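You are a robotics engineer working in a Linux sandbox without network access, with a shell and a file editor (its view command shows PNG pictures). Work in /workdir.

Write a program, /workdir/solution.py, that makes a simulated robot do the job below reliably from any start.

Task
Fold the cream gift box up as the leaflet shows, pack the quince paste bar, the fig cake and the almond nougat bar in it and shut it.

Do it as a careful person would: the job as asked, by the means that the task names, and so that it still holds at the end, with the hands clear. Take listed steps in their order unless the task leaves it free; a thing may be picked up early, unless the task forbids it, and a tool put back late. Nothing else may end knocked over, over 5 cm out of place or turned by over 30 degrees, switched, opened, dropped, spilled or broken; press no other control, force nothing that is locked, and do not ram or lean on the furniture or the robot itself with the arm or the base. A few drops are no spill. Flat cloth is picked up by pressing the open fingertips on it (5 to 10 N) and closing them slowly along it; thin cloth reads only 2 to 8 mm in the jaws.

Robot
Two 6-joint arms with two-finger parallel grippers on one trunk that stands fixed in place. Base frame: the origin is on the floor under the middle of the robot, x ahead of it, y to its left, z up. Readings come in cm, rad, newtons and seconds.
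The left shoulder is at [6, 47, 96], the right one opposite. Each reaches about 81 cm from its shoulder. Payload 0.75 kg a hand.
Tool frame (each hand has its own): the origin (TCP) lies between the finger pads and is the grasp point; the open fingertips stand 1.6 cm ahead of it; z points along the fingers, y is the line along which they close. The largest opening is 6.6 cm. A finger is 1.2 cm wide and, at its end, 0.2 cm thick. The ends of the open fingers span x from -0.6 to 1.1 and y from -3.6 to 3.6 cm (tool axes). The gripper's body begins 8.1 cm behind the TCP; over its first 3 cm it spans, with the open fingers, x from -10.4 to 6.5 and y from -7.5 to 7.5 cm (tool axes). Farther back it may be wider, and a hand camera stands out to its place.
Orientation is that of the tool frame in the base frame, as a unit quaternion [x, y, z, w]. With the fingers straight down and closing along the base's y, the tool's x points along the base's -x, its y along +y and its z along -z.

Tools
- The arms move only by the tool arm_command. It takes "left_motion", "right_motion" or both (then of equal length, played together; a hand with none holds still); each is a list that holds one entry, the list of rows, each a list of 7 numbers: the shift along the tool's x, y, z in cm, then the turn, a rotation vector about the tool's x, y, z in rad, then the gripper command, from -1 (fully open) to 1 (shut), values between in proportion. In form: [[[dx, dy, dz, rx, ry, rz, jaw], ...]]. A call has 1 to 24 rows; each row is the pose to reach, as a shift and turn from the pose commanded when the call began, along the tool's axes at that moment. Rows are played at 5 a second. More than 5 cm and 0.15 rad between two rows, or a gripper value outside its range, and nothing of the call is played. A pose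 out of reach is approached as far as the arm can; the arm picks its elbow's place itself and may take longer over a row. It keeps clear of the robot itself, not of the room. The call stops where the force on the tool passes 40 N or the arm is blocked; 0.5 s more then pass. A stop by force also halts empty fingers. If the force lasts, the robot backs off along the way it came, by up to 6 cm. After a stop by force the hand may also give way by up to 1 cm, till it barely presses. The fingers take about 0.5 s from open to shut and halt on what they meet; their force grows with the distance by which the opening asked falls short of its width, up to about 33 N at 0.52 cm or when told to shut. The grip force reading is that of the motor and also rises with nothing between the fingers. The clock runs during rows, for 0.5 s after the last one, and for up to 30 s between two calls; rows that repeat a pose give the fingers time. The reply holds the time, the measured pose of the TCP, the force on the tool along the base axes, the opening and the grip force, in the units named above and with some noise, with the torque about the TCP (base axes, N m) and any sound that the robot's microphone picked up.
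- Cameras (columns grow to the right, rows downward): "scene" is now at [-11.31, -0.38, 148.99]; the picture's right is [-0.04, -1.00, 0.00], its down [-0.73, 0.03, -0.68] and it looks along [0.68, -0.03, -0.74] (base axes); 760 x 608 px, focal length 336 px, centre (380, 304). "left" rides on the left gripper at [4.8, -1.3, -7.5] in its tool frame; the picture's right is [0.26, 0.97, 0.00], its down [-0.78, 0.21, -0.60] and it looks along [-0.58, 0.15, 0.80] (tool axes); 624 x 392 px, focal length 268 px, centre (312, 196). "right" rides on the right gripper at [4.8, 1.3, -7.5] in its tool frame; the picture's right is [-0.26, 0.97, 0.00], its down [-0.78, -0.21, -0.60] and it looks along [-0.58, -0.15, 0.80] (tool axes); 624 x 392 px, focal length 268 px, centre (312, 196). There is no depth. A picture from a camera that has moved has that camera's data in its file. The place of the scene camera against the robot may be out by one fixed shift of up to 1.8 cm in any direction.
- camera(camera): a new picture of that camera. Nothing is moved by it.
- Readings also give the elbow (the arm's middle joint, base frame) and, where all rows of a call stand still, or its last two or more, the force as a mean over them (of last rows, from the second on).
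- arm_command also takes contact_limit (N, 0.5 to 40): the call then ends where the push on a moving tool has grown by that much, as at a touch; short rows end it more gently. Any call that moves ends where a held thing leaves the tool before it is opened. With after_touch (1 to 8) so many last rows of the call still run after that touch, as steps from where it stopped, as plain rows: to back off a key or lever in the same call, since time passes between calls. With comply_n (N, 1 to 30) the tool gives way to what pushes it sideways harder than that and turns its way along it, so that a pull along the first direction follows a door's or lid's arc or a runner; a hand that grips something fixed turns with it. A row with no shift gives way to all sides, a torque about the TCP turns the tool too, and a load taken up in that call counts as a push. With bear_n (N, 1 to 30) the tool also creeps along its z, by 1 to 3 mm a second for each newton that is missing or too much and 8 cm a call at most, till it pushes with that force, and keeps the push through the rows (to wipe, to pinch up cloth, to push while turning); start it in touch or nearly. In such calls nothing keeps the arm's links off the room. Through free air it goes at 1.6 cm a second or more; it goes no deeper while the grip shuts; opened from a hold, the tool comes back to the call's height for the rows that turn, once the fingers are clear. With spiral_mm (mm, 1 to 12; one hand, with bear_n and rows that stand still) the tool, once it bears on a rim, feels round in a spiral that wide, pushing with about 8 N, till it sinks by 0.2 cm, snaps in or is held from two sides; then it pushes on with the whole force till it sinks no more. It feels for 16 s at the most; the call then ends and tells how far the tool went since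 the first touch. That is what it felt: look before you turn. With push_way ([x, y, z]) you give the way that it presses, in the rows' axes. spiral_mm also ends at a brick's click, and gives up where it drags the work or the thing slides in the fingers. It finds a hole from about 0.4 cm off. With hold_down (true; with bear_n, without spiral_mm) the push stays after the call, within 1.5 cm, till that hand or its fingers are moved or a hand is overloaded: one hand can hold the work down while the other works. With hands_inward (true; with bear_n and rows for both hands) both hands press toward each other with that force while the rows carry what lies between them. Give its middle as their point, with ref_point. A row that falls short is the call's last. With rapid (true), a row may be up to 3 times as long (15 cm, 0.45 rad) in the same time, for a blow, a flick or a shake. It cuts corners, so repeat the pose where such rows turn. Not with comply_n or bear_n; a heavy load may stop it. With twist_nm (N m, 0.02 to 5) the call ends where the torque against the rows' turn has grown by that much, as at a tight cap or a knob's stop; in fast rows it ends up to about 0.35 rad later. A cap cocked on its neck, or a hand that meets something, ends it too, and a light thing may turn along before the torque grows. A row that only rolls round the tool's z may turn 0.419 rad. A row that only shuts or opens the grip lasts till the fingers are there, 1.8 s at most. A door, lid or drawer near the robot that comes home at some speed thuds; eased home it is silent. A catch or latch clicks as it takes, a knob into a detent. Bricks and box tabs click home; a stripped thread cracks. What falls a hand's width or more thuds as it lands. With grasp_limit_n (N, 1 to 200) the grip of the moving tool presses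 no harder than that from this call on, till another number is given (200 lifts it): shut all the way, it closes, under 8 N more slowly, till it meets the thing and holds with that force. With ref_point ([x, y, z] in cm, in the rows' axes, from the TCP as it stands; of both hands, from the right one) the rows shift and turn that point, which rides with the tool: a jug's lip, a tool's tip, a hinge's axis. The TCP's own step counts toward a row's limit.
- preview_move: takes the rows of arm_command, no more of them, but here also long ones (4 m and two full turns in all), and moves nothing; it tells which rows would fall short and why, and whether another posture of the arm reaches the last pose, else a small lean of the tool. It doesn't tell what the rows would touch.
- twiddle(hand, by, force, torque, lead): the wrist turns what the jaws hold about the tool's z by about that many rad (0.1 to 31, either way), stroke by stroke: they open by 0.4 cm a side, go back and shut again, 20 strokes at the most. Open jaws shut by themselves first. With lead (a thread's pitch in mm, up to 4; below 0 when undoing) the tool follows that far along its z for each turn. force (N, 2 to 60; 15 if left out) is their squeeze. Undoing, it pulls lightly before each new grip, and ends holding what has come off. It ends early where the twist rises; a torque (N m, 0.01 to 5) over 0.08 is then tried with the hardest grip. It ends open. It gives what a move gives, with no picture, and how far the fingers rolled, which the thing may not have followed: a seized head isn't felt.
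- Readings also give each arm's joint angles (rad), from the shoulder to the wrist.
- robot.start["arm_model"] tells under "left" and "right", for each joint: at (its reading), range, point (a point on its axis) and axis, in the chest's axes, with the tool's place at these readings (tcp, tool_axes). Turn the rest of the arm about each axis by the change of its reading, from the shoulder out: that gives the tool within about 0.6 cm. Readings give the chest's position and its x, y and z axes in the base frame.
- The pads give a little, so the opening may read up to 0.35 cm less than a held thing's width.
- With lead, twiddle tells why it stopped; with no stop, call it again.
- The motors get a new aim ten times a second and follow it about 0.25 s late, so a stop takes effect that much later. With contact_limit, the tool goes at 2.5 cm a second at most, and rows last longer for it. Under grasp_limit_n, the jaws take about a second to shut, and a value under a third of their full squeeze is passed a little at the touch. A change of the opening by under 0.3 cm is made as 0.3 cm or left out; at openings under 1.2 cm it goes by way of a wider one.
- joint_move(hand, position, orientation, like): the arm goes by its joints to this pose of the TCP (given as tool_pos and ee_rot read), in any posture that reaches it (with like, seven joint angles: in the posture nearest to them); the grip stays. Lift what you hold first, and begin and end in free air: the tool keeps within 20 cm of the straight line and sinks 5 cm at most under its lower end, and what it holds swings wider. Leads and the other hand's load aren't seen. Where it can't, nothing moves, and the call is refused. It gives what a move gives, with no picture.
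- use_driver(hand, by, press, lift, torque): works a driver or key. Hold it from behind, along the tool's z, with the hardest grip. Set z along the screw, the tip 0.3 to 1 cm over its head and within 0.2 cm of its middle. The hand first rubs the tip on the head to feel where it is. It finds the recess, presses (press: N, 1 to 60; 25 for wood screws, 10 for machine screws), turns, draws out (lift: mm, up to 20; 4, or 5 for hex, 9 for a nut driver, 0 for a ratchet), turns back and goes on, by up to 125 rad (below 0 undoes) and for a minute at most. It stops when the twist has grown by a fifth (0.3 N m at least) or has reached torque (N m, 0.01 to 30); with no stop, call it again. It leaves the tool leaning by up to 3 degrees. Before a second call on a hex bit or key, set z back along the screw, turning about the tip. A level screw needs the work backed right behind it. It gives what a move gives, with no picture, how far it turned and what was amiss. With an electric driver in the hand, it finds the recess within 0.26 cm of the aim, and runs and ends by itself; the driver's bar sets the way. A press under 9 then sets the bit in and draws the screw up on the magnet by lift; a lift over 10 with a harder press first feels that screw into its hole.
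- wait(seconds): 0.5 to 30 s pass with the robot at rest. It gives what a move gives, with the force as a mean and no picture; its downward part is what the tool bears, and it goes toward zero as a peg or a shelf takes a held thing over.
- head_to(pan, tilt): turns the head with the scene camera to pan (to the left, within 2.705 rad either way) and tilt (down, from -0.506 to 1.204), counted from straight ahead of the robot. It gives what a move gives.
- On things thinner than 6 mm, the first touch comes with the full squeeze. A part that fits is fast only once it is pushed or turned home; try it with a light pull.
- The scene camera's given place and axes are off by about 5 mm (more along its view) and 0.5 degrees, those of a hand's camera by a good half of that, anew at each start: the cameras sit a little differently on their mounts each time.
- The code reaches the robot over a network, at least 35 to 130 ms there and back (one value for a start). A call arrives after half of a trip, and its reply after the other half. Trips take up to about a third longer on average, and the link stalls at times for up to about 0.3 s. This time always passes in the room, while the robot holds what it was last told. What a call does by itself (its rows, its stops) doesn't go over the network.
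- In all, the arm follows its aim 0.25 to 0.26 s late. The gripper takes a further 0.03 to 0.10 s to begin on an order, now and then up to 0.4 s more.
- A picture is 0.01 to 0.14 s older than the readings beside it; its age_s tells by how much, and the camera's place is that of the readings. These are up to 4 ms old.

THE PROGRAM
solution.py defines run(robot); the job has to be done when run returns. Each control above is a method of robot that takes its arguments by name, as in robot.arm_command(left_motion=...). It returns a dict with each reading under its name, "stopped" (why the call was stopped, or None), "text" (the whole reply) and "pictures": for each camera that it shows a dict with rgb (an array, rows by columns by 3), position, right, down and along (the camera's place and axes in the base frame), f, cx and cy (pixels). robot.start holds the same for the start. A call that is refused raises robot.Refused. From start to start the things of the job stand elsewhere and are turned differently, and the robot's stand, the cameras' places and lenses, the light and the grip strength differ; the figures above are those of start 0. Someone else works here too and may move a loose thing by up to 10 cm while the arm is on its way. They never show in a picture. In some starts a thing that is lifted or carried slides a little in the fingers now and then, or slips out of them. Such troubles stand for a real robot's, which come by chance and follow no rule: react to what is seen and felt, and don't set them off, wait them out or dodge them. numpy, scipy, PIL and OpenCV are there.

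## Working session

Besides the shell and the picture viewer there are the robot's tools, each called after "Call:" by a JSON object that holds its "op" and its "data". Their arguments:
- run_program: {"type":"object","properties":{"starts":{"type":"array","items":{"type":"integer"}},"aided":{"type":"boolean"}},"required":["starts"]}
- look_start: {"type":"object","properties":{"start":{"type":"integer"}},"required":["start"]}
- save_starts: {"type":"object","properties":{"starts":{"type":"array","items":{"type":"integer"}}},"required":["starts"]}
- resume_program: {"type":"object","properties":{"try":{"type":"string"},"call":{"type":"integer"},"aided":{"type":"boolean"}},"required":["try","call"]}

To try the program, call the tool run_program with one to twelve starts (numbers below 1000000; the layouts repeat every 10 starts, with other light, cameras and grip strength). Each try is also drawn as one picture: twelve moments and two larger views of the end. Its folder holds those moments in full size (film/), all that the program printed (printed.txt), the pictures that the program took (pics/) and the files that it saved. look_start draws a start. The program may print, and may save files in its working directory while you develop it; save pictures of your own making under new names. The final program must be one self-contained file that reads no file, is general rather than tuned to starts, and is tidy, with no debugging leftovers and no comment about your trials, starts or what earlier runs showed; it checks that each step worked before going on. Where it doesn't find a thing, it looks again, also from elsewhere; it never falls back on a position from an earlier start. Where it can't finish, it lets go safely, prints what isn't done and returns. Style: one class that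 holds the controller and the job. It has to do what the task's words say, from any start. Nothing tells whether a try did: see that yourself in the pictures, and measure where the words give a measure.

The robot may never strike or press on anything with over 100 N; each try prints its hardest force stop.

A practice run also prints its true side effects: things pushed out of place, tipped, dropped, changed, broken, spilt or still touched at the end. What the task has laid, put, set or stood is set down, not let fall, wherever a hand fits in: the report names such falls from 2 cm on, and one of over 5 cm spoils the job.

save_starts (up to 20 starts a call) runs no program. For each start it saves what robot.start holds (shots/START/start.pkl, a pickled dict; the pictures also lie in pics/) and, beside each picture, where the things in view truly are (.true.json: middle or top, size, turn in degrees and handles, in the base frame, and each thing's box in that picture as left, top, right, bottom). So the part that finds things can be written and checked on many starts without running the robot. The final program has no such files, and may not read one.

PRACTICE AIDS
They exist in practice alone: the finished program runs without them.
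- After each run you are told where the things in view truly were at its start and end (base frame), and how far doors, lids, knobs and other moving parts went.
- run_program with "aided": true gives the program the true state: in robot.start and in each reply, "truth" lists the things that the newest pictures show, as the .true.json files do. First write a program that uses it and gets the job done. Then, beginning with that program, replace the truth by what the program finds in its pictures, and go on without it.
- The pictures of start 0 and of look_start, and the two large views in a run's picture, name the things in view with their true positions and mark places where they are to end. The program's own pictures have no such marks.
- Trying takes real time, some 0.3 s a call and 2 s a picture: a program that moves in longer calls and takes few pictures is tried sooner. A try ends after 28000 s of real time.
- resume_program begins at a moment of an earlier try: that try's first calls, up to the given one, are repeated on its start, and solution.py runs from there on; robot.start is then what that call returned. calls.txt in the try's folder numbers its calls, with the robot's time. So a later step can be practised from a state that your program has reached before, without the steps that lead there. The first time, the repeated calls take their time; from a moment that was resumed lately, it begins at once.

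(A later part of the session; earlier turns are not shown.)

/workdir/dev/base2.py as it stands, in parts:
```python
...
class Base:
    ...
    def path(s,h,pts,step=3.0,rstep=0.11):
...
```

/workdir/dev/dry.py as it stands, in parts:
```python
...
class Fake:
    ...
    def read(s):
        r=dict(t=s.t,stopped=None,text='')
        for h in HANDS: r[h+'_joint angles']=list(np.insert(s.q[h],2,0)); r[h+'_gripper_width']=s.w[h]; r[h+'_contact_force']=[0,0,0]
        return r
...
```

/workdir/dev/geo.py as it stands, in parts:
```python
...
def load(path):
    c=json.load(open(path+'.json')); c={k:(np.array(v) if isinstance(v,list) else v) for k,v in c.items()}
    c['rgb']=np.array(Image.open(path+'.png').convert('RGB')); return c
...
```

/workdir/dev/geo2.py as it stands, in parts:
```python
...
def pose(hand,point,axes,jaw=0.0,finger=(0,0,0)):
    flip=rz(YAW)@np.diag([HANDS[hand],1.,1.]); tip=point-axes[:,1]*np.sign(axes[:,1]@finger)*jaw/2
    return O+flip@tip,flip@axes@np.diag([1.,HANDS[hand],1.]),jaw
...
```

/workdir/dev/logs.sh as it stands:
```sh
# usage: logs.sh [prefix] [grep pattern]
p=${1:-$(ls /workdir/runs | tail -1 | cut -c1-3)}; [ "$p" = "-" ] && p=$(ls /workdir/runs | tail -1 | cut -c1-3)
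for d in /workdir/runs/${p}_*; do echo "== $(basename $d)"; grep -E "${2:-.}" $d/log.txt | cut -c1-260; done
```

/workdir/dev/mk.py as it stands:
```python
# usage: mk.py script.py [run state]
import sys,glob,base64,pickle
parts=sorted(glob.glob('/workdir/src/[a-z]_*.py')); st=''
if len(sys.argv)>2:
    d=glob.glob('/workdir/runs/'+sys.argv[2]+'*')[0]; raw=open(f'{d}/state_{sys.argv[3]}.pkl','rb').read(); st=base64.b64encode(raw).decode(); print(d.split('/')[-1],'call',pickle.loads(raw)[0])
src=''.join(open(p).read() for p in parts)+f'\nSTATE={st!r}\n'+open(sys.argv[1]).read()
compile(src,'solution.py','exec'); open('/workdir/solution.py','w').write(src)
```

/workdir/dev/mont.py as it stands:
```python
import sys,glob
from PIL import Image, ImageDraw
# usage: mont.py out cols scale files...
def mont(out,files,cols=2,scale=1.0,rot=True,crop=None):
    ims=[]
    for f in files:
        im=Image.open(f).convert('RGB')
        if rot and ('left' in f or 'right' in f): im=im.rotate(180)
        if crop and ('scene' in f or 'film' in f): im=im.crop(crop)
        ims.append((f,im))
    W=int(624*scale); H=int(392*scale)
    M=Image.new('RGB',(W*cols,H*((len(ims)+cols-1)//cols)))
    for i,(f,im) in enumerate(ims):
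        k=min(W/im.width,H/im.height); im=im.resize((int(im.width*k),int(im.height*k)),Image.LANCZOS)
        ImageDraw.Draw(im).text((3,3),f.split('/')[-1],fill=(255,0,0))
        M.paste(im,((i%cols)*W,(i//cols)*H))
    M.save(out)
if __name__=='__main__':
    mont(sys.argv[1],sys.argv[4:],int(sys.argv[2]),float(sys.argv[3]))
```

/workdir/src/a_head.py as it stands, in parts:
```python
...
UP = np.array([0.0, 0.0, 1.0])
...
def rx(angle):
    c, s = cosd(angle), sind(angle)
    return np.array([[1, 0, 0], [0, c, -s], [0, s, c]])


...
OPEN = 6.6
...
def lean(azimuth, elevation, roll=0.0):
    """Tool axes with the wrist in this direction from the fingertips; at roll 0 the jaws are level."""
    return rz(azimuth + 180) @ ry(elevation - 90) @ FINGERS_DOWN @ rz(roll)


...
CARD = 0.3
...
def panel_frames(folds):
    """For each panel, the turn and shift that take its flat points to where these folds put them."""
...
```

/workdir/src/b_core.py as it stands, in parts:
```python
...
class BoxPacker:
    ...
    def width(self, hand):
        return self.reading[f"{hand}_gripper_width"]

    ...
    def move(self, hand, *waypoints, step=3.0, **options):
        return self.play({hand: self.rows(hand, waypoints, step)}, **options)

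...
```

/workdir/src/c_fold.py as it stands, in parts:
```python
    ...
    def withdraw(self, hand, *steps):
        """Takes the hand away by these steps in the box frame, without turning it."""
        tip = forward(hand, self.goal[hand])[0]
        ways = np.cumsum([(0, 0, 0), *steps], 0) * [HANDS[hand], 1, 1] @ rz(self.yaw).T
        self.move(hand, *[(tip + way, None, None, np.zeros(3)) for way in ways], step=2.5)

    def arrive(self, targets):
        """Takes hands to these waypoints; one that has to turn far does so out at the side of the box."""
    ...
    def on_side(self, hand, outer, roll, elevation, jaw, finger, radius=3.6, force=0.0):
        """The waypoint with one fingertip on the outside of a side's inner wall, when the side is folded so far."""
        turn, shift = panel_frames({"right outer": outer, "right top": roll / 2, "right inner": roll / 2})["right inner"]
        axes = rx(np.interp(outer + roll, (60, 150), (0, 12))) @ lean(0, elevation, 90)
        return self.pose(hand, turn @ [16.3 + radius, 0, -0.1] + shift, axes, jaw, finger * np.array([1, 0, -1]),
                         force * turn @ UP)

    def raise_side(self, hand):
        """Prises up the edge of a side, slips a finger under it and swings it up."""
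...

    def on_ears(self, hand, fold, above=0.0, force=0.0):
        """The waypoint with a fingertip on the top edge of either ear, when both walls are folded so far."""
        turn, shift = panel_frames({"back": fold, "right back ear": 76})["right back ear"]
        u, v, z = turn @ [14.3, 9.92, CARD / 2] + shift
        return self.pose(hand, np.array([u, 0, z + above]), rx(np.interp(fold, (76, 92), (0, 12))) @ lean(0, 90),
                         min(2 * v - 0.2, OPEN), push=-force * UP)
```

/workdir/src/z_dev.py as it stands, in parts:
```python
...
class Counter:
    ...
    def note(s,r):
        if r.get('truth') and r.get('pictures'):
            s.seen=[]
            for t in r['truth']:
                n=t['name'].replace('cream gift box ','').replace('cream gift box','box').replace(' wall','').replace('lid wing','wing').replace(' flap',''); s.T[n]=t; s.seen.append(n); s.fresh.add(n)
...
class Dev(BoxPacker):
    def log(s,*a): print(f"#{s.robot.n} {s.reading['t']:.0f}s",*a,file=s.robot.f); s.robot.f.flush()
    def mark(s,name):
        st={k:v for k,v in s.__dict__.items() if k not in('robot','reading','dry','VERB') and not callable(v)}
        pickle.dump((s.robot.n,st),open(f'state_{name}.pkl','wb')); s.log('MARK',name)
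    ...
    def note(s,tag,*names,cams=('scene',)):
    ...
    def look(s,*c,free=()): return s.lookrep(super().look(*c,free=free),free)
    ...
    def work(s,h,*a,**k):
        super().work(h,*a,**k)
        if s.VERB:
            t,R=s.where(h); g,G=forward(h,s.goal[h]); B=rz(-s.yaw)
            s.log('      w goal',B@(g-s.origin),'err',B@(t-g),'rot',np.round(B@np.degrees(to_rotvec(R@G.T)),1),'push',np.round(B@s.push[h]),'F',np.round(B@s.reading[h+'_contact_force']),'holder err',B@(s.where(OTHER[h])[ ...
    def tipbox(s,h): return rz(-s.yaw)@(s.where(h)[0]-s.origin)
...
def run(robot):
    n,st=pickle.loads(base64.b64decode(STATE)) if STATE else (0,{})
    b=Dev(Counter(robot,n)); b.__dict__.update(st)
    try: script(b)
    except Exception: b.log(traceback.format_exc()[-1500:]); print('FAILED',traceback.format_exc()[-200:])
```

Call:
{"op": "resume_program", "data": {"try": "028_start7", "call": 90, "aided": true}}

```text
start 7: the program ran to its end; ended at 289 s after 91 calls; force stops 0; side effects: gift right front ear is still touched; gift right back ear is still touched; gift left side is still touched; picture: runs/036_start7/film.png
truly, at the start (base frame, cm): cream gift box middle [37.3, -10.1, 74.1], turned -60.0 degrees; quince paste bar middle [36.7, 33.9, 75.0], turned -105.0 degrees; cream gift box inside top [37.6, -9.9, 74.3], turned -60.0 degrees; fig cake middle [46.9, 31.6, 75.0], turned 27.0 degrees; almond nougat bar middle [30.0, -37.5, 75.0], turned -171.0 degrees; cream gift box left inner wall middle [27.8, 6.3, 74.1], turned to 0.0 degrees (shut 90.0, open 0.0); cream gift box left wall top middle [29.3, 3.8, 74.1], turned to 0.0 degrees (shut 90.0, open 0.0); cream gift box left back ear middle [38.2, 4.9,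 74.1], turned to 0.0 degrees (shut 90.0, open 0.0); cream gift box front wall middle [30.1, -14.3, 74.1], turned to 0.0 degrees (shut 90.0, open 0.0); cream gift box left outer wall middle [30.8, 1.2, 74.1], turned to -0.0 degrees (shut 90.0, open 0.0); cream gift box right front ear middle [36.4, -25.0, 74.1], turned to -0.0 degrees (shut 90.0, open 0.0); cream gift box left lid wing middle [46.2, 8.0, 74.1], turned to 0.0 degrees (shut 90.0, open 0.0); cream gift box right outer wall middle [43.8, -21.3, 74.1], turned to -0.0 degrees (shut 90.0, open 0.0); cream gift box left front ear middle [23.9, -3.4, 74.1], turned to -0.0 degrees (shut 90.0, open 0.0); cream gift box right wall top middle [45.3, -23.9, 74.1], turned to 0.0 degrees (shut 90.0, open 0.0); cream gift box back wall middle [44.6, -5.8, 74.1], turned to -0.0 degrees (shut 90.0, open 0.0)
truly, at the end (base frame, cm): cream gift box middle [38.5, 0.5, 74.1], turned -89.0 degrees; quince paste bar middle [36.7, 33.9, 75.0], turned -105.0 degrees; cream gift box inside top [38.9, 0.5, 74.3], turned -89.0 degrees; fig cake middle [46.9, 31.6, 75.0], turned 27.0 degrees; almond nougat bar middle [30.0, -37.5, 75.0], turned -171.0 degrees; cream gift box left wall top middle [38.2, 16.5, 74.1], turned to 0.4 degrees (shut 90.0, open 0.0); cream gift box left outer wall middle [38.3, 13.5, 74.1], turned to -0.0 degrees (shut 90.0, open 0.0); cream gift box left inner wall middle [38.2, 19.4, 74.2], turned to 0.0 degrees (shut 90.0, open 0.0); cream gift box right back ear middle [42.6, -10.2, 77.0], turned to 70.4 degrees (shut 90.0, open 0.0); cream gift box right front ear middle [35.1, -10.6, 76.9], turned to 66.6 degrees (shut 90.0, open 0.0); cream gift box left front ear middle [34.8, 11.0, 76.9],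 turned to 76.6 degrees (shut 90.0, open 0.0); cream gift box right outer wall middle [38.8, -12.5, 74.1], turned to 0.0 degrees (shut 90.0, open 0.0); cream gift box left back ear middle [42.1, 11.2, 77.1], turned to 75.3 degrees (shut 90.0, open 0.0); cream gift box right wall top middle [38.9, -15.5, 74.2], turned to 0.9 degrees (shut 90.0, open 0.0); cream gift box right lid wing middle [45.5, -10.5, 85.1], turned to -0.1 degrees (shut 90.0, open 0.0); cream gift box right inner wall middle [38.9, -18.4, 74.2], turned to -0.0 degrees (shut 90.0, open 0.0)
truly, parts that move: cream gift box left inner wall turns from 90 (shut) to 0 (open) degrees: 0 at the start, 0 to 0 on the way, 0 at the end; cream gift box left wall top turns from 90 (shut) to 0 (open) degrees: 0 at the start, 0 to 0.4 on the way, 0.4 at the end; cream gift box left back ear turns from 90 (shut) to 0 (open) degrees: 0 at the start, -1 to 148.7 on the way, 75.3 at the end; cream gift box front wall turns from 90 (shut) to 0 (open) degrees: 0 at the start, 0 to 76.8 on the way, 64.6 at the end; cream gift box left outer wall turns from 90 (shut) to 0 (open) degrees: -0 at the start, -0 to 1 on the way, -0 at the end; cream gift box right front ear turns from 90 (shut) to 0 (open) degrees: -0 at the start, -0 to 142.4 on the way, 66.6 at the end; cream gift box left lid wing turns from 90 (shut) to 0 (open) degrees: 0 at the start, 0 to 35.5 on the way, 18.2 at the end; cream gift box right outer wall turns from 90 (shut) to 0 (open) degrees: -0 at the start, -0.1 to 1.4 on the way, 0 at the end
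```

```bash
cd /workdir && sh dev/logs.sh; python3 - <<'EOF'
import json
d=json.load(open('/workdir/shots/7/pics/000_scene.true.json'))
for k,v in d.items():
    if isinstance(v,list):
        for t in v:
            if 'ear' in t['name'] or 'wall' in t['name']: print({k:v for k,v in t.items() if k not in('box',)})
EOF
```

```text
== 036_start7
#96 180s    under front:55 back:0 Lwing:1 box [37.9, -0.2, 81.0] -90.0 tilt 14 F [-4 -9  2] [-1  1 -4]
#99 184s    pinched 0.20 front:73 back:2 Lwing:36 box [38.3, 0.5, 74.3] -90.0 tilt 2 F [ 4 11 -1] [ 7 -3 11]
#107 195s    held front:71 back:8 Lwing:36 box [38.4, 0.5, 74.1] -90.0 F [3 7 0] [ 3 -2 14]
#108 199s       w goal [-9.27  4.74 11.88] err [-0.6   0.37 -0.27] rot [-0.2  0.9  0.4] push [-0. -3.  0.] F [ 4. 10. -7.] holder err [-0.26  0.23 -0.16] [ 5. -4. 17.]
#109 199s    pushed back:87 lid:7 Lwing:21 box [38.3, 0.6, 74.1] -89.0 F [ 4  9 -7] [ 4 -4 16]
#110 202s       w goal [-8.91 13.81  8.75] err [-0.12  0.08 -0.21] rot [-0.3  0.3 -0. ] push [0. 0. 0.] F [-4. -7.  3.] holder err [-0.26  0.25 -0.14] [ 1. -1. 14.]
#118 218s       w goal [-9.6  -8.76  4.01] err [-0.34  0.86  0.32] rot [ 1.5 -0.1  0.2] push [ 0. -1. -3.] F [-0.  5.  8.] holder err [ 0.08  0.22 -0.14] [ 3. -5. 21.]
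#121 218s    pushed back:~135 lid:? Lwing:26 box [38.2, 0.6, 74.2] -89.0 F [0 4 8] [ 3 -5 20]
#122 222s       w goal [-15.79   4.51  13.01] err [-0.01 -0.02  0.05] rot [-0.2  0.3  0.1] push [0. 0. 0.] F [ 2.  7. -6.] holder err [ 0.04  0.21 -0.1 ] [ 4. -4. 23.]
#125 222s    back done back:~77 lid:? Lwing:18 box [38.2, 0.6, 74.2] -89.0 F [ 1  7 -5] [ 4 -3 22]
#125 222s MARK back
#128 224s    look 243 err [-0.74 -0.21] -1.2 {'back': (77, None)}
#130 231s       w goal [-6.57  4.45  3.07] err [-0.13  0.01 -0.18] rot [-0.1  0.3 -0.1] push [0. 0. 0.] F [-4. -6.  4.] holder err [ 0.01  0.19 -0.11] [ 3. -4. 22.]
#131 231s    pushed back:67 Lbe:149 box [38.2, 0.6, 74.2] -89.0 F [-3 -5  3] [ 3 -4 22]
#132 233s       w goal [-15.99  -0.21   4.14] err [0.05 0.12 0.13] rot [0.  0.2 0.1] push [0. 0. 0.] F [ 3.  4. -7.] holder err [ 0.01  0.19 -0.11] [ 4. -3. 23.]
#133 233s    ear done back:~66 Lbe:75 box [38.2, 0.6, 74.2] -89.0 F [ 2  4 -7] [ 3 -2 23]
#136 235s    look 250 err [-0.67 -0.18] -0.8 {'front': (72, 54)}
#138 242s       w goal [-6.57 -4.7   3.16] err [-0.24  0.34  0.04] rot [0.1 0.3 0.3] push [0. 0. 0.] F [-0.  2.  2.] holder err [ 0.1   0.28 -0.1 ] [ 4. -3. 22.]
#139 242s    pushed front:62 Lfe:151 box [38.4, 0.5, 74.2] -89.0 F [0 1 2] [ 4 -2 21]
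#140 244s       w goal [-15.99  -0.14   4.62] err [ 0.03 -0.01  0.07] rot [-0.   0.1  0.4] push [0. 0. 0.] F [ 1.  0. -6.] holder err [ 0.1   0.28 -0.1 ] [ 3. -3. 22.]
#141 244s    ear done front:~62 Lfe:77 box [38.4, 0.5, 74.2] -89.0 F [ 0  0 -5] [ 3 -3 21]
#148 253s    look 254 err [-0.03 -0.31] 0.0 {'back': (79, None)}
#150 260s       w goal [6.57 4.35 3.02] err [ 0.2  -0.03 -0.16] rot [-0.2 -0.4  0.1] push [0. 0. 0.] F [ 4. -6.  4.] holder err [ 0.03  0.03 -0.14] [-5. -5. 26.]
#151 260s    pushed back:66 Rbe:150 box [38.5, 0.5, 74.1] -89.0 F [-4 -4 25] [ 4 -5  4]
#152 263s       w goal [15.99 -0.35  3.92] err [0.03 0.09 0.11] rot [ 0.1 -0.2 -0.1] push [0. 0. 0.] F [-3.  5. -8.] holder err [ 0.03  0.03 -0.14] [-6. -4. 25.]
#153 263s    ear done back:~64 Rbe:76 box [38.5, 0.5, 74.1] -89.0 F [-5 -3 24] [-3  4 -7]
#156 264s    look 243 err [ 0.05 -0.31] 0.3 {'front': (72, 62)}
#158 271s       w goal [ 6.57 -4.7   3.17] err [ 0.41  0.3  -0.1 ] rot [-0.1 -0.2 -0.6] push [0. 0. 0.] F [0. 2. 1.] holder err [ 0.09  0.03 -0.07] [-5. -3. 26.]
#159 271s    pushed front:65 Rfe:142 box [38.5, 0.5, 74.1] -89.0 F [-4 -3 25] [0 1 1]
#160 274s       w goal [15.99 -0.15  4.63] err [ 0.07  0.1  -0.08] rot [ 0.3  0.  -0.5] push [0. 0. 0.] F [-2. -1. -6.] holder err [ 0.09  0.03 -0.07] [-5. -4. 24.]
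#161 274s    ear done front:~63 Rfe:72 box [38.5, 0.5, 74.1] -89.0 F [-5 -3 24] [-1 -1 -5]
#161 274s MARK ears
#167 280s    look 151 err [-0.   -0.63] -0.7 {}
#169 280s    hover front:~63 back:~63 Rfe:72 Rbe:76 box [38.5, 0.5, 74.1] -89.0 F [-3 -4 26] [ 8 -7  0]
#171 282s    near front:~63 back:~63 Rfe:72 Rbe:76 box [38.5, 0.5, 74.1] -89.0 F [-5 -3 24] [-1  0  3]
#171 282s [11.02  0.    6.59]
#173 284s    touch front:~63 back:~64 Rfe:72 Rbe:76 box [38.5, 0.5, 74.1] -89.0 F [-3 -3 23] [ 2 -2 14]
#173 284s [11.07 -0.12  5.41] 6.5
#175 285s    74 front:~68 back:~70 Rfe:70 Rbe:74 box [38.5, 0.5, 74.1] -89.0 F [-4 -3 23] [ 1 -1 16]
#175 285s [11.19 -0.07  5.18] 5.36
#177 286s    82 front:~76 back:~73 Rfe:68 Rbe:72 box [38.5, 0.5, 74.1] -89.0 F [-5 -4 25] [-3  4  7]
#177 286s [11.41  0.17  4.74] 4.1
#179 287s    90 front:~82 back:~76 Rfe:67 Rbe:71 box [38.5, 0.5, 74.1] -89.0 F [-4 -3 24] [-2  3 10]
#179 287s [11.56  0.26  4.3 ] 2.81
#181 288s    hard front:~82 back:~76 Rfe:67 Rbe:70 box [38.5, 0.5, 74.1] -89.0 F [-3 -3 25] [-2  3 10]
#181 288s [11.59  0.21  4.22] 2.77
#181 288s MARK pressed
{'name': 'cream gift box left inner wall', 'centre': [27.8, 6.3, 74.1], 'handles': [[26.9, 7.9, 74.1]], 'moves': 'turns', 'axis': [0.87, 0.5, 0.0], 'pivot': [29.1, 4.0, 74.1], 'now': 0.0, 'shut_open': [90.0, 0.0]}
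{'name': 'cream gift box left wall top', 'centre': [29.3, 3.8, 74.1], 'moves': 'turns', 'axis': [0.87, 0.5, 0.0], 'pivot': [29.5, 3.5, 74.1], 'now': 0.0, 'shut_open': [90.0, 0.0]}
{'name': 'cream gift box left back ear', 'centre': [38.2, 4.9, 74.1], 'handles': [[36.8, 6.5, 74.1]], 'moves': 'turns', 'axis': [0.87, 0.5, 0.0], 'pivot': [39.6, 2.8, 74.1], 'now': 0.0, 'shut_open': [90.0, 0.0]}
{'name': 'cream gift box front wall', 'centre': [30.1, -14.3, 74.1], 'moves': 'turns', 'axis': [-0.5, 0.87, 0.0], 'pivot': [32.3, -13.0, 74.1], 'now': 0.0, 'shut_open': [90.0, 0.0]}
{'name': 'cream gift box left outer wall', 'centre': [30.8, 1.2, 74.1], 'moves': 'turns', 'axis': [0.87, 0.5, 0.0], 'pivot': [32.1, -1.1, 74.1], 'now': -0.0, 'shut_open': [90.0, 0.0]}
{'name': 'cream gift box right front ear', 'centre': [36.4, -25.0, 74.1], 'handles': [[37.8, -26.6, 74.1]], 'moves': 'turns', 'axis': [-0.87, -0.5, 0.0], 'pivot': [35.0, -23.0, 74.1], 'now': -0.0, 'shut_open': [90.0, 0.0]}
{'name': 'cream gift box right outer wall', 'centre': [43.8, -21.3, 74.1], 'moves': 'turns', 'axis': [-0.87, -0.5, 0.0], 'pivot': [42.5, -19.0, 74.1], 'now': -0.0, 'shut_open': [90.0, 0.0]}
{'name': 'cream gift box left front ear', 'centre': [23.9, -3.4, 74.1], 'handles': [[23.2, -1.4, 74.1]], 'moves': 'turns', 'axis': [0.87, 0.5, 0.0], 'pivot': [25.0, -5.7, 74.1], 'now': -0.0, 'shut_open': [90.0, 0.0]}
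{'name': 'cream gift box right wall top', 'centre': [45.3, -23.9, 74.1], 'moves': 'turns', 'axis': [-0.87, -0.5, 0.0], 'pivot': [45.1, -23.6, 74.1], 'now': 0.0, 'shut_open': [90.0, 0.0]}
{'name': 'cream gift box back wall', 'centre': [44.6, -5.8, 74.1], 'moves': 'turns', 'axis': [0.5, -0.87, 0.0], 'pivot': [42.3, -7.2, 74.1], 'now': -0.0, 'shut_open': [90.0, 0.0]}
```

```bash
cd /workdir && ls runs/036*/pics | grep png | tail -9 | tr '\n' ' '; python3 - <<'EOF'
import sys,glob; sys.path.insert(0,'dev')
from PIL import Image
f=sorted(glob.glob('runs/036_start7/pics/*right.png'),key=lambda x:int(x.split('/')[-1].split('_')[0]))[-6:]
M=Image.new('RGB',(1260,840))
for i,n in enumerate(f): M.paste(Image.open(n).rotate(180).crop((150,170,460,330)).resize((620,280),Image.LANCZOS),((i%2)*630,(i//2)*280))
M.save('v/b.png')
EOF
```

```text
200_right.png 201_right.png 202_left.png 204_right.png 206_right.png 208_right.png 210_right.png 212_right.png 214_right.png 
```

View /workdir/v/b.png

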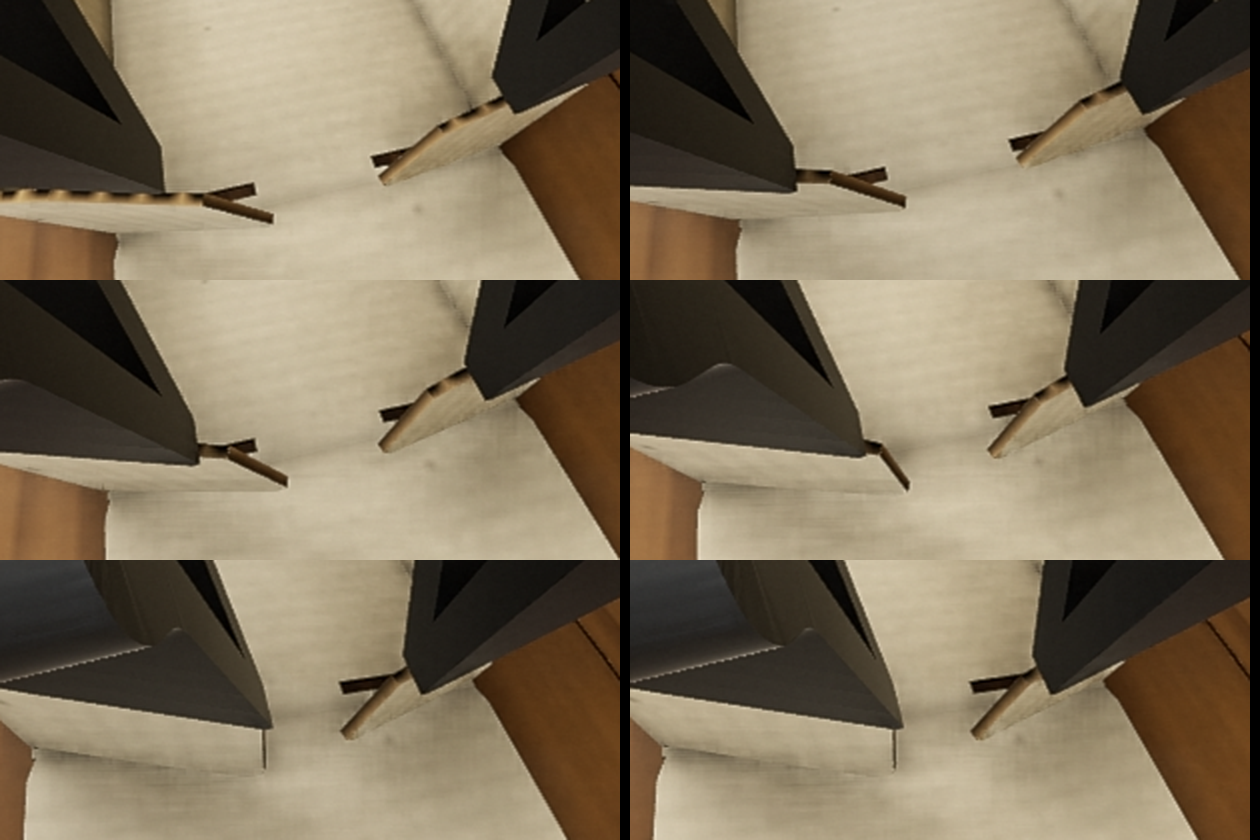

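```bash
cd /workdir && python3 - <<'EOF'
p='src/c_fold.py'; s=open(p).read()
i=s.index("    def on_ears(")
s=s[:i]+'''    def on_ears(self, hand, fold, above=0.0, force=0.0):
        """The waypoint with a fingertip on the top edge of either ear, when both walls are folded so far."""
        turn, shift = panel_frames({"back": fold, "right back ear": np.interp(fold, (66, 90), (76, 90))})["right back ear"]
        u, v, z = turn @ [14.8, 9.66, CARD / 2] + shift
        return self.pose(hand, np.array([u, 0, z + above - 0.3]), rx(np.interp(fold, (74, 90), (0, 9))) @ lean(0, 90),
                         min(2 * v - 0.2, OPEN), push=-force * UP)
'''
open(p,'w').write(s)
p='src/z_dev.py'; s=open(p).read()
s=s.replace("if k not in('robot','reading','dry','VERB')","if k not in('robot','reading','dry','VERB','note')").replace("b.__dict__.update(st)\n","b.__dict__.update(st); b.VERB=False\n")
open(p,'w').write(s)
EOF
cat > dev/s12.py <<'EOF'
def script(b):
    b.folds.update({'front':63,'back':64,'right front ear':76,'right back ear':76,'left front ear':76,'left back ear':76,'left wing':18})
    b.withdraw('left',(0,0,8)); b.raise_side('left')
    L='left'; hand='right'; names=['front','back','right front ear','right back ear']
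    b.work(L, [b.on_side(L, outer, 0, 28, OPEN, 1, 3.2) for outer in (70, 50, 35)] + [b.on_side(L, 30, 0, 35, OPEN, 1, 9.5), b.on_side(L, 34, 0, 35, 5.0, -1, 7.5)], 2.5)
    b.folds['left outer']=43
    b.mark('up')
    at=lambda *a,**k:b.on_ears(hand,*a,**k)
    b.withdraw(hand,(0,0,9))
    b.arrive({hand:at(64,5)}); b.look(hand); b.note('hover',*names,cams=['right'])
    b.move(hand,at(64,1.0),step=1.5,settle=True)
    b.move(hand,at(64),at(64,force=20),step=0.5); b.note('touch',*names,cams=['right']); b.log(b.tipbox(hand),b.width(hand))
    for folds in ((67,70,73),(76,79,82),(85,88,90)):
        b.move(hand,*[at(f,force=22) for f in folds],hold=1); b.folds.update(front=folds[-1],back=folds[-1]); b.note(str(folds[-1]),*names,cams=['right']); b.log(b.tipbox(hand),b.width(hand))
    b.mark('pressed')
EOF
python3 dev/mk.py dev/s12.py 036 ears && python3 dev/dry.py | cut -c1-220
```

```text
036_start7 call 161
#162 withdraw 8 L.f-|left outer:-0.0@1 L.f+|left outer:0.0@1 L.f-|left top:0.5@1 L.f+|left top:0.5@1
#172 raise_side/prise 3 L.f+|left inner:0.7@2
#173 raise_side/prise 12 L.f+|left inner:-0.1@7
#175 raise_side/prise 26 L.f+|left inner:-0.1@1
#183 raise_side 7 L.f+|left inner:-0.3@5
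#197  3 R.f+|right front ear:0.5@2 R.f-|right back ear:0.5@2
#198  6 R.f-|right back ear:-0.3@1 R.f+|right front ear:-0.2@1
#202  3 R.f-|right back ear:-0.3@1 R.f+|right front ear:-0.3@2
#206  3 R.f+|right front ear:-0.1@1 R.f-|right back ear:-0.0@1
#210  3 R.f+|right front ear:0.1@1 R.f-|right back ear:0.3@1
dry ok, calls 52 time 67
```

Call:
{"op": "resume_program", "data": {"try": "036_start7", "call": 161, "aided": true}}

```text
start 7: the program ran to its end; ended at 343 s after 44 calls; force stops 0; side effects: gift right front ear is still touched; gift right back ear is still touched; picture: runs/037_start7/film.png
truly, at the start (base frame, cm): cream gift box middle [37.3, -10.1, 74.1], turned -60.0 degrees; quince paste bar middle [36.7, 33.9, 75.0], turned -105.0 degrees; cream gift box inside top [37.6, -9.9, 74.3], turned -60.0 degrees; fig cake middle [46.9, 31.6, 75.0], turned 27.0 degrees; almond nougat bar middle [30.0, -37.5, 75.0], turned -171.0 degrees; cream gift box left inner wall middle [27.8, 6.3, 74.1], turned to 0.0 degrees (shut 90.0, open 0.0); cream gift box left wall top middle [29.3, 3.8, 74.1], turned to 0.0 degrees (shut 90.0, open 0.0); cream gift box left back ear middle [38.2, 4.9, 74.1], turned to 0.0 degrees (shut 90.0, open 0.0); cream gift box front wall middle [30.1, -14.3, 74.1], turned to 0.0 degrees (shut 90.0, open 0.0); cream gift box left outer wall middle [30.8, 1.2, 74.1], turned to -0.0 degrees (shut 90.0, open 0.0); cream gift box right front ear middle [36.4, -25.0, 74.1], turned to -0.0 degrees (shut 90.0, open 0.0); cream gift box left lid wing middle [46.2, 8.0, 74.1], turned to 0.0 degrees (shut 90.0, open 0.0); cream gift box right outer wall middle [43.8, -21.3, 74.1], turned to -0.0 degrees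 (shut 90.0, open 0.0); cream gift box left front ear middle [23.9, -3.4, 74.1], turned to -0.0 degrees (shut 90.0, open 0.0); cream gift box right wall top middle [45.3, -23.9, 74.1], turned to 0.0 degrees (shut 90.0, open 0.0); cream gift box back wall middle [44.6, -5.8, 74.1], turned to -0.0 degrees (shut 90.0, open 0.0)
truly, at the end (base frame, cm): cream gift box middle [39.0, 0.8, 74.2], turned -90.0 degrees; quince paste bar middle [37.6, 30.6, 75.0], turned -104.0 degrees; cream gift box inside top [39.4, 0.8, 74.3], turned -90.0 degrees; fig cake middle [46.9, 31.6, 75.0], turned 27.0 degrees; almond nougat bar middle [30.0, -37.5, 75.0], turned -171.0 degrees; cream gift box right front ear middle [35.7, -10.2, 76.6], turned to 65.8 degrees (shut 90.0, open 0.0); cream gift box right back ear middle [42.5, -9.9, 76.8], turned to 71.2 degrees (shut 90.0, open 0.0); cream gift box right outer wall middle [39.1, -12.2, 74.1], turned to 0.1 degrees (shut 90.0, open 0.0); cream gift box right wall top middle [39.1, -15.1, 74.2], turned to 0.9 degrees (shut 90.0, open 0.0); cream gift box left inner wall middle [38.8, 19.8, 74.2], turned to 0.1 degrees (shut 90.0, open 0.0); cream gift box right lid wing middle [45.3, -10.3, 85.2], turned to -1.0 degrees (shut 90.0, open 0.0); cream gift box right inner wall middle [39.1, -18.1, 74.2], turned to -0.0 degrees (shut 90.0, open 0.0); cream gift box left wall top middle [38.8, 16.8, 74.2], turned to 0.3 degrees (shut 90.0, open 0.0); cream gift box front wall middle [33.3, 0.8, 76.8], turned to 92.6 degrees (shut 90.0, open 0.0); cream gift box left outer wall middle [38.9, 13.8, 74.2], turned to -0.6 degrees (shut 90.0, open 0.0); cream gift box back wall middle [44.8, 0.9, 76.8], turned to 87.3 degrees (shut 90.0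, open 0.0)
truly, parts that move: cream gift box left inner wall turns from 90 (shut) to 0 (open) degrees: 0 at the start, -0.8 to 0.1 on the way, 0.1 at the end; cream gift box left wall top turns from 90 (shut) to 0 (open) degrees: 0 at the start, -0.7 to 0.4 on the way, 0.3 at the end; cream gift box left back ear turns from 90 (shut) to 0 (open) degrees: 0 at the start, -1 to 148.7 on the way, 75.3 at the end; cream gift box front wall turns from 90 (shut) to 0 (open) degrees: 0 at the start, 0 to 92.6 on the way, 92.6 at the end; cream gift box left outer wall turns from 90 (shut) to 0 (open) degrees: -0 at the start, -0.6 to 1 on the way, -0.6 at the end; cream gift box right front ear turns from 90 (shut) to 0 (open) degrees: -0 at the start, -0 to 142.4 on the way, 65.8 at the end; cream gift box left lid wing turns from 90 (shut) to 0 (open) degrees: 0 at the start, 0 to 35.5 on the way, 18.2 at the end; cream gift box right outer wall turns from 90 (shut) to 0 (open) degrees: -0 at the start, -0.1 to 1.4 on the way, 0.1 at the end
```

```bash
cd /workdir && sh dev/logs.sh; cat > dev/tips.py <<'EOF'
import sys,glob
from PIL import Image
d=sorted(glob.glob('/workdir/runs/*'))[-1]; cam=sys.argv[1]; n=int(sys.argv[2])
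f=sorted(glob.glob(d+f'/pics/*{cam}.png'),key=lambda x:int(x.split('/')[-1].split('_')[0]))[-n:]
M=Image.new('RGB',(1260,280*((n+1)//2)))
for i,n in enumerate(f): M.paste(Image.open(n).rotate(180).crop((150,170,460,330)).resize((620,280),Image.LANCZOS),((i%2)*630,(i//2)*280))
M.save('/workdir/v/b.png')
EOF
python3 dev/tips.py right 4
```

```text
== 037_start7
#173 295s    look 231 err [-0.38 -0.28] -0.7 {}
#179 308s    prised Louter:1 Ltop:-1 Linner:-1 box [38.8, 0.6, 74.1] -89.0 F [ 4  7 -3] [ 4 -1 18]
#187 318s    up Louter:1 Ltop:-1 Linner:? Lfe:77 Lbe:75 front:65 back:66 box [38.8, 0.6, 74.1] -89.0 F [-3 -4  3] [ 4 -1 21]
#188 322s MARK up
#195 335s    look 240 err [-0.55 -0.38] -0.1 {}
#196 335s    hover front:~62 back:~64 Rfe:72 Rbe:76 box [38.8, 0.6, 74.1] -89.0 F [ 0 -2  1] [ 7 -6  0]
#199 338s    touch front:67 back:68 Rfe:67 Rbe:72 box [38.8, 0.6, 74.2] -89.0 F [0 0 3] [ 0  0 26]
#199 338s [11.47 -0.01  5.31] 6.08
#201 339s    73 front:79 back:79 Rfe:63 Rbe:68 box [39.0, 0.8, 74.2] -89.0 F [ 0 -1  1] [12 -8 26]
#201 339s [11.63  0.13  4.65] 4.3
#203 341s    82 front:91 back:87 Rfe:64 Rbe:68 box [39.0, 0.8, 74.3] -89.0 tilt 1 F [ 0 -2  2] [ 0  3 15]
#203 341s [11.65  0.24  3.99] 2.72
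#205 342s    90 front:93 back:87 Rfe:66 Rbe:71 box [39.0, 0.8, 74.2] -90.0 F [0 0 1] [ 1  2 18]
#205 342s [11.31  0.27  3.62] 1.57
#205 342s MARK pressed
```

View /workdir/v/b.png

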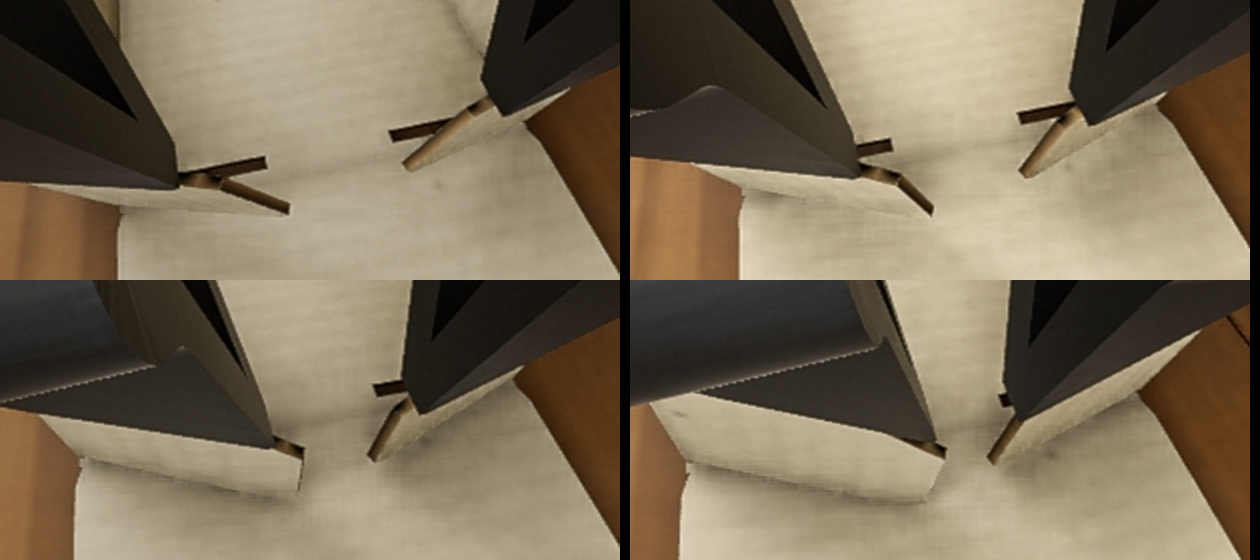

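```bash
cd /workdir; cat dev/dat.py; ls runs/037*/pics | grep png | tr '\n' ' '; python3 - <<'EOF'
import sys,glob; sys.path.insert(0,'dev')
from mont import mont
f=sorted(glob.glob('runs/037_start7/pics/*.png'),key=lambda x:int(x.split('/')[-1].split('_')[0]))
mont('v/b.png',f[1:7],2,1.0,crop=(200,200,450,357))
EOF
```

```text
import sys,glob,pickle
exec(open('/workdir/src/a_head.py').read()); np.set_printoptions(precision=2,suppress=True,linewidth=200)
d=sorted(glob.glob('/workdir/runs/*'))[-1] if sys.argv[1]=='-' else glob.glob('/workdir/runs/'+sys.argv[1]+'*')[0]
D=pickle.load(open(d+'/data.pkl','rb'))
for h,aim,q,F,T,push in eval('D['+sys.argv[2]+']'):
    print(h[0],'tip',forward(h,q)[0],'aim-tip',forward(h,aim+JOINT_SAG)[0]-forward(h,q)[0],'dq',np.degrees(aim+JOINT_SAG-q),'F',F,'T',T,'push',push)
200_scene.png 212_scene.png 213_left.png 219_scene.png 225_scene.png 226_left.png 227_right.png 234_scene.png 235_right.png 236_right.png 239_right.png 241_right.png 243_right.png 245_right.png 
```

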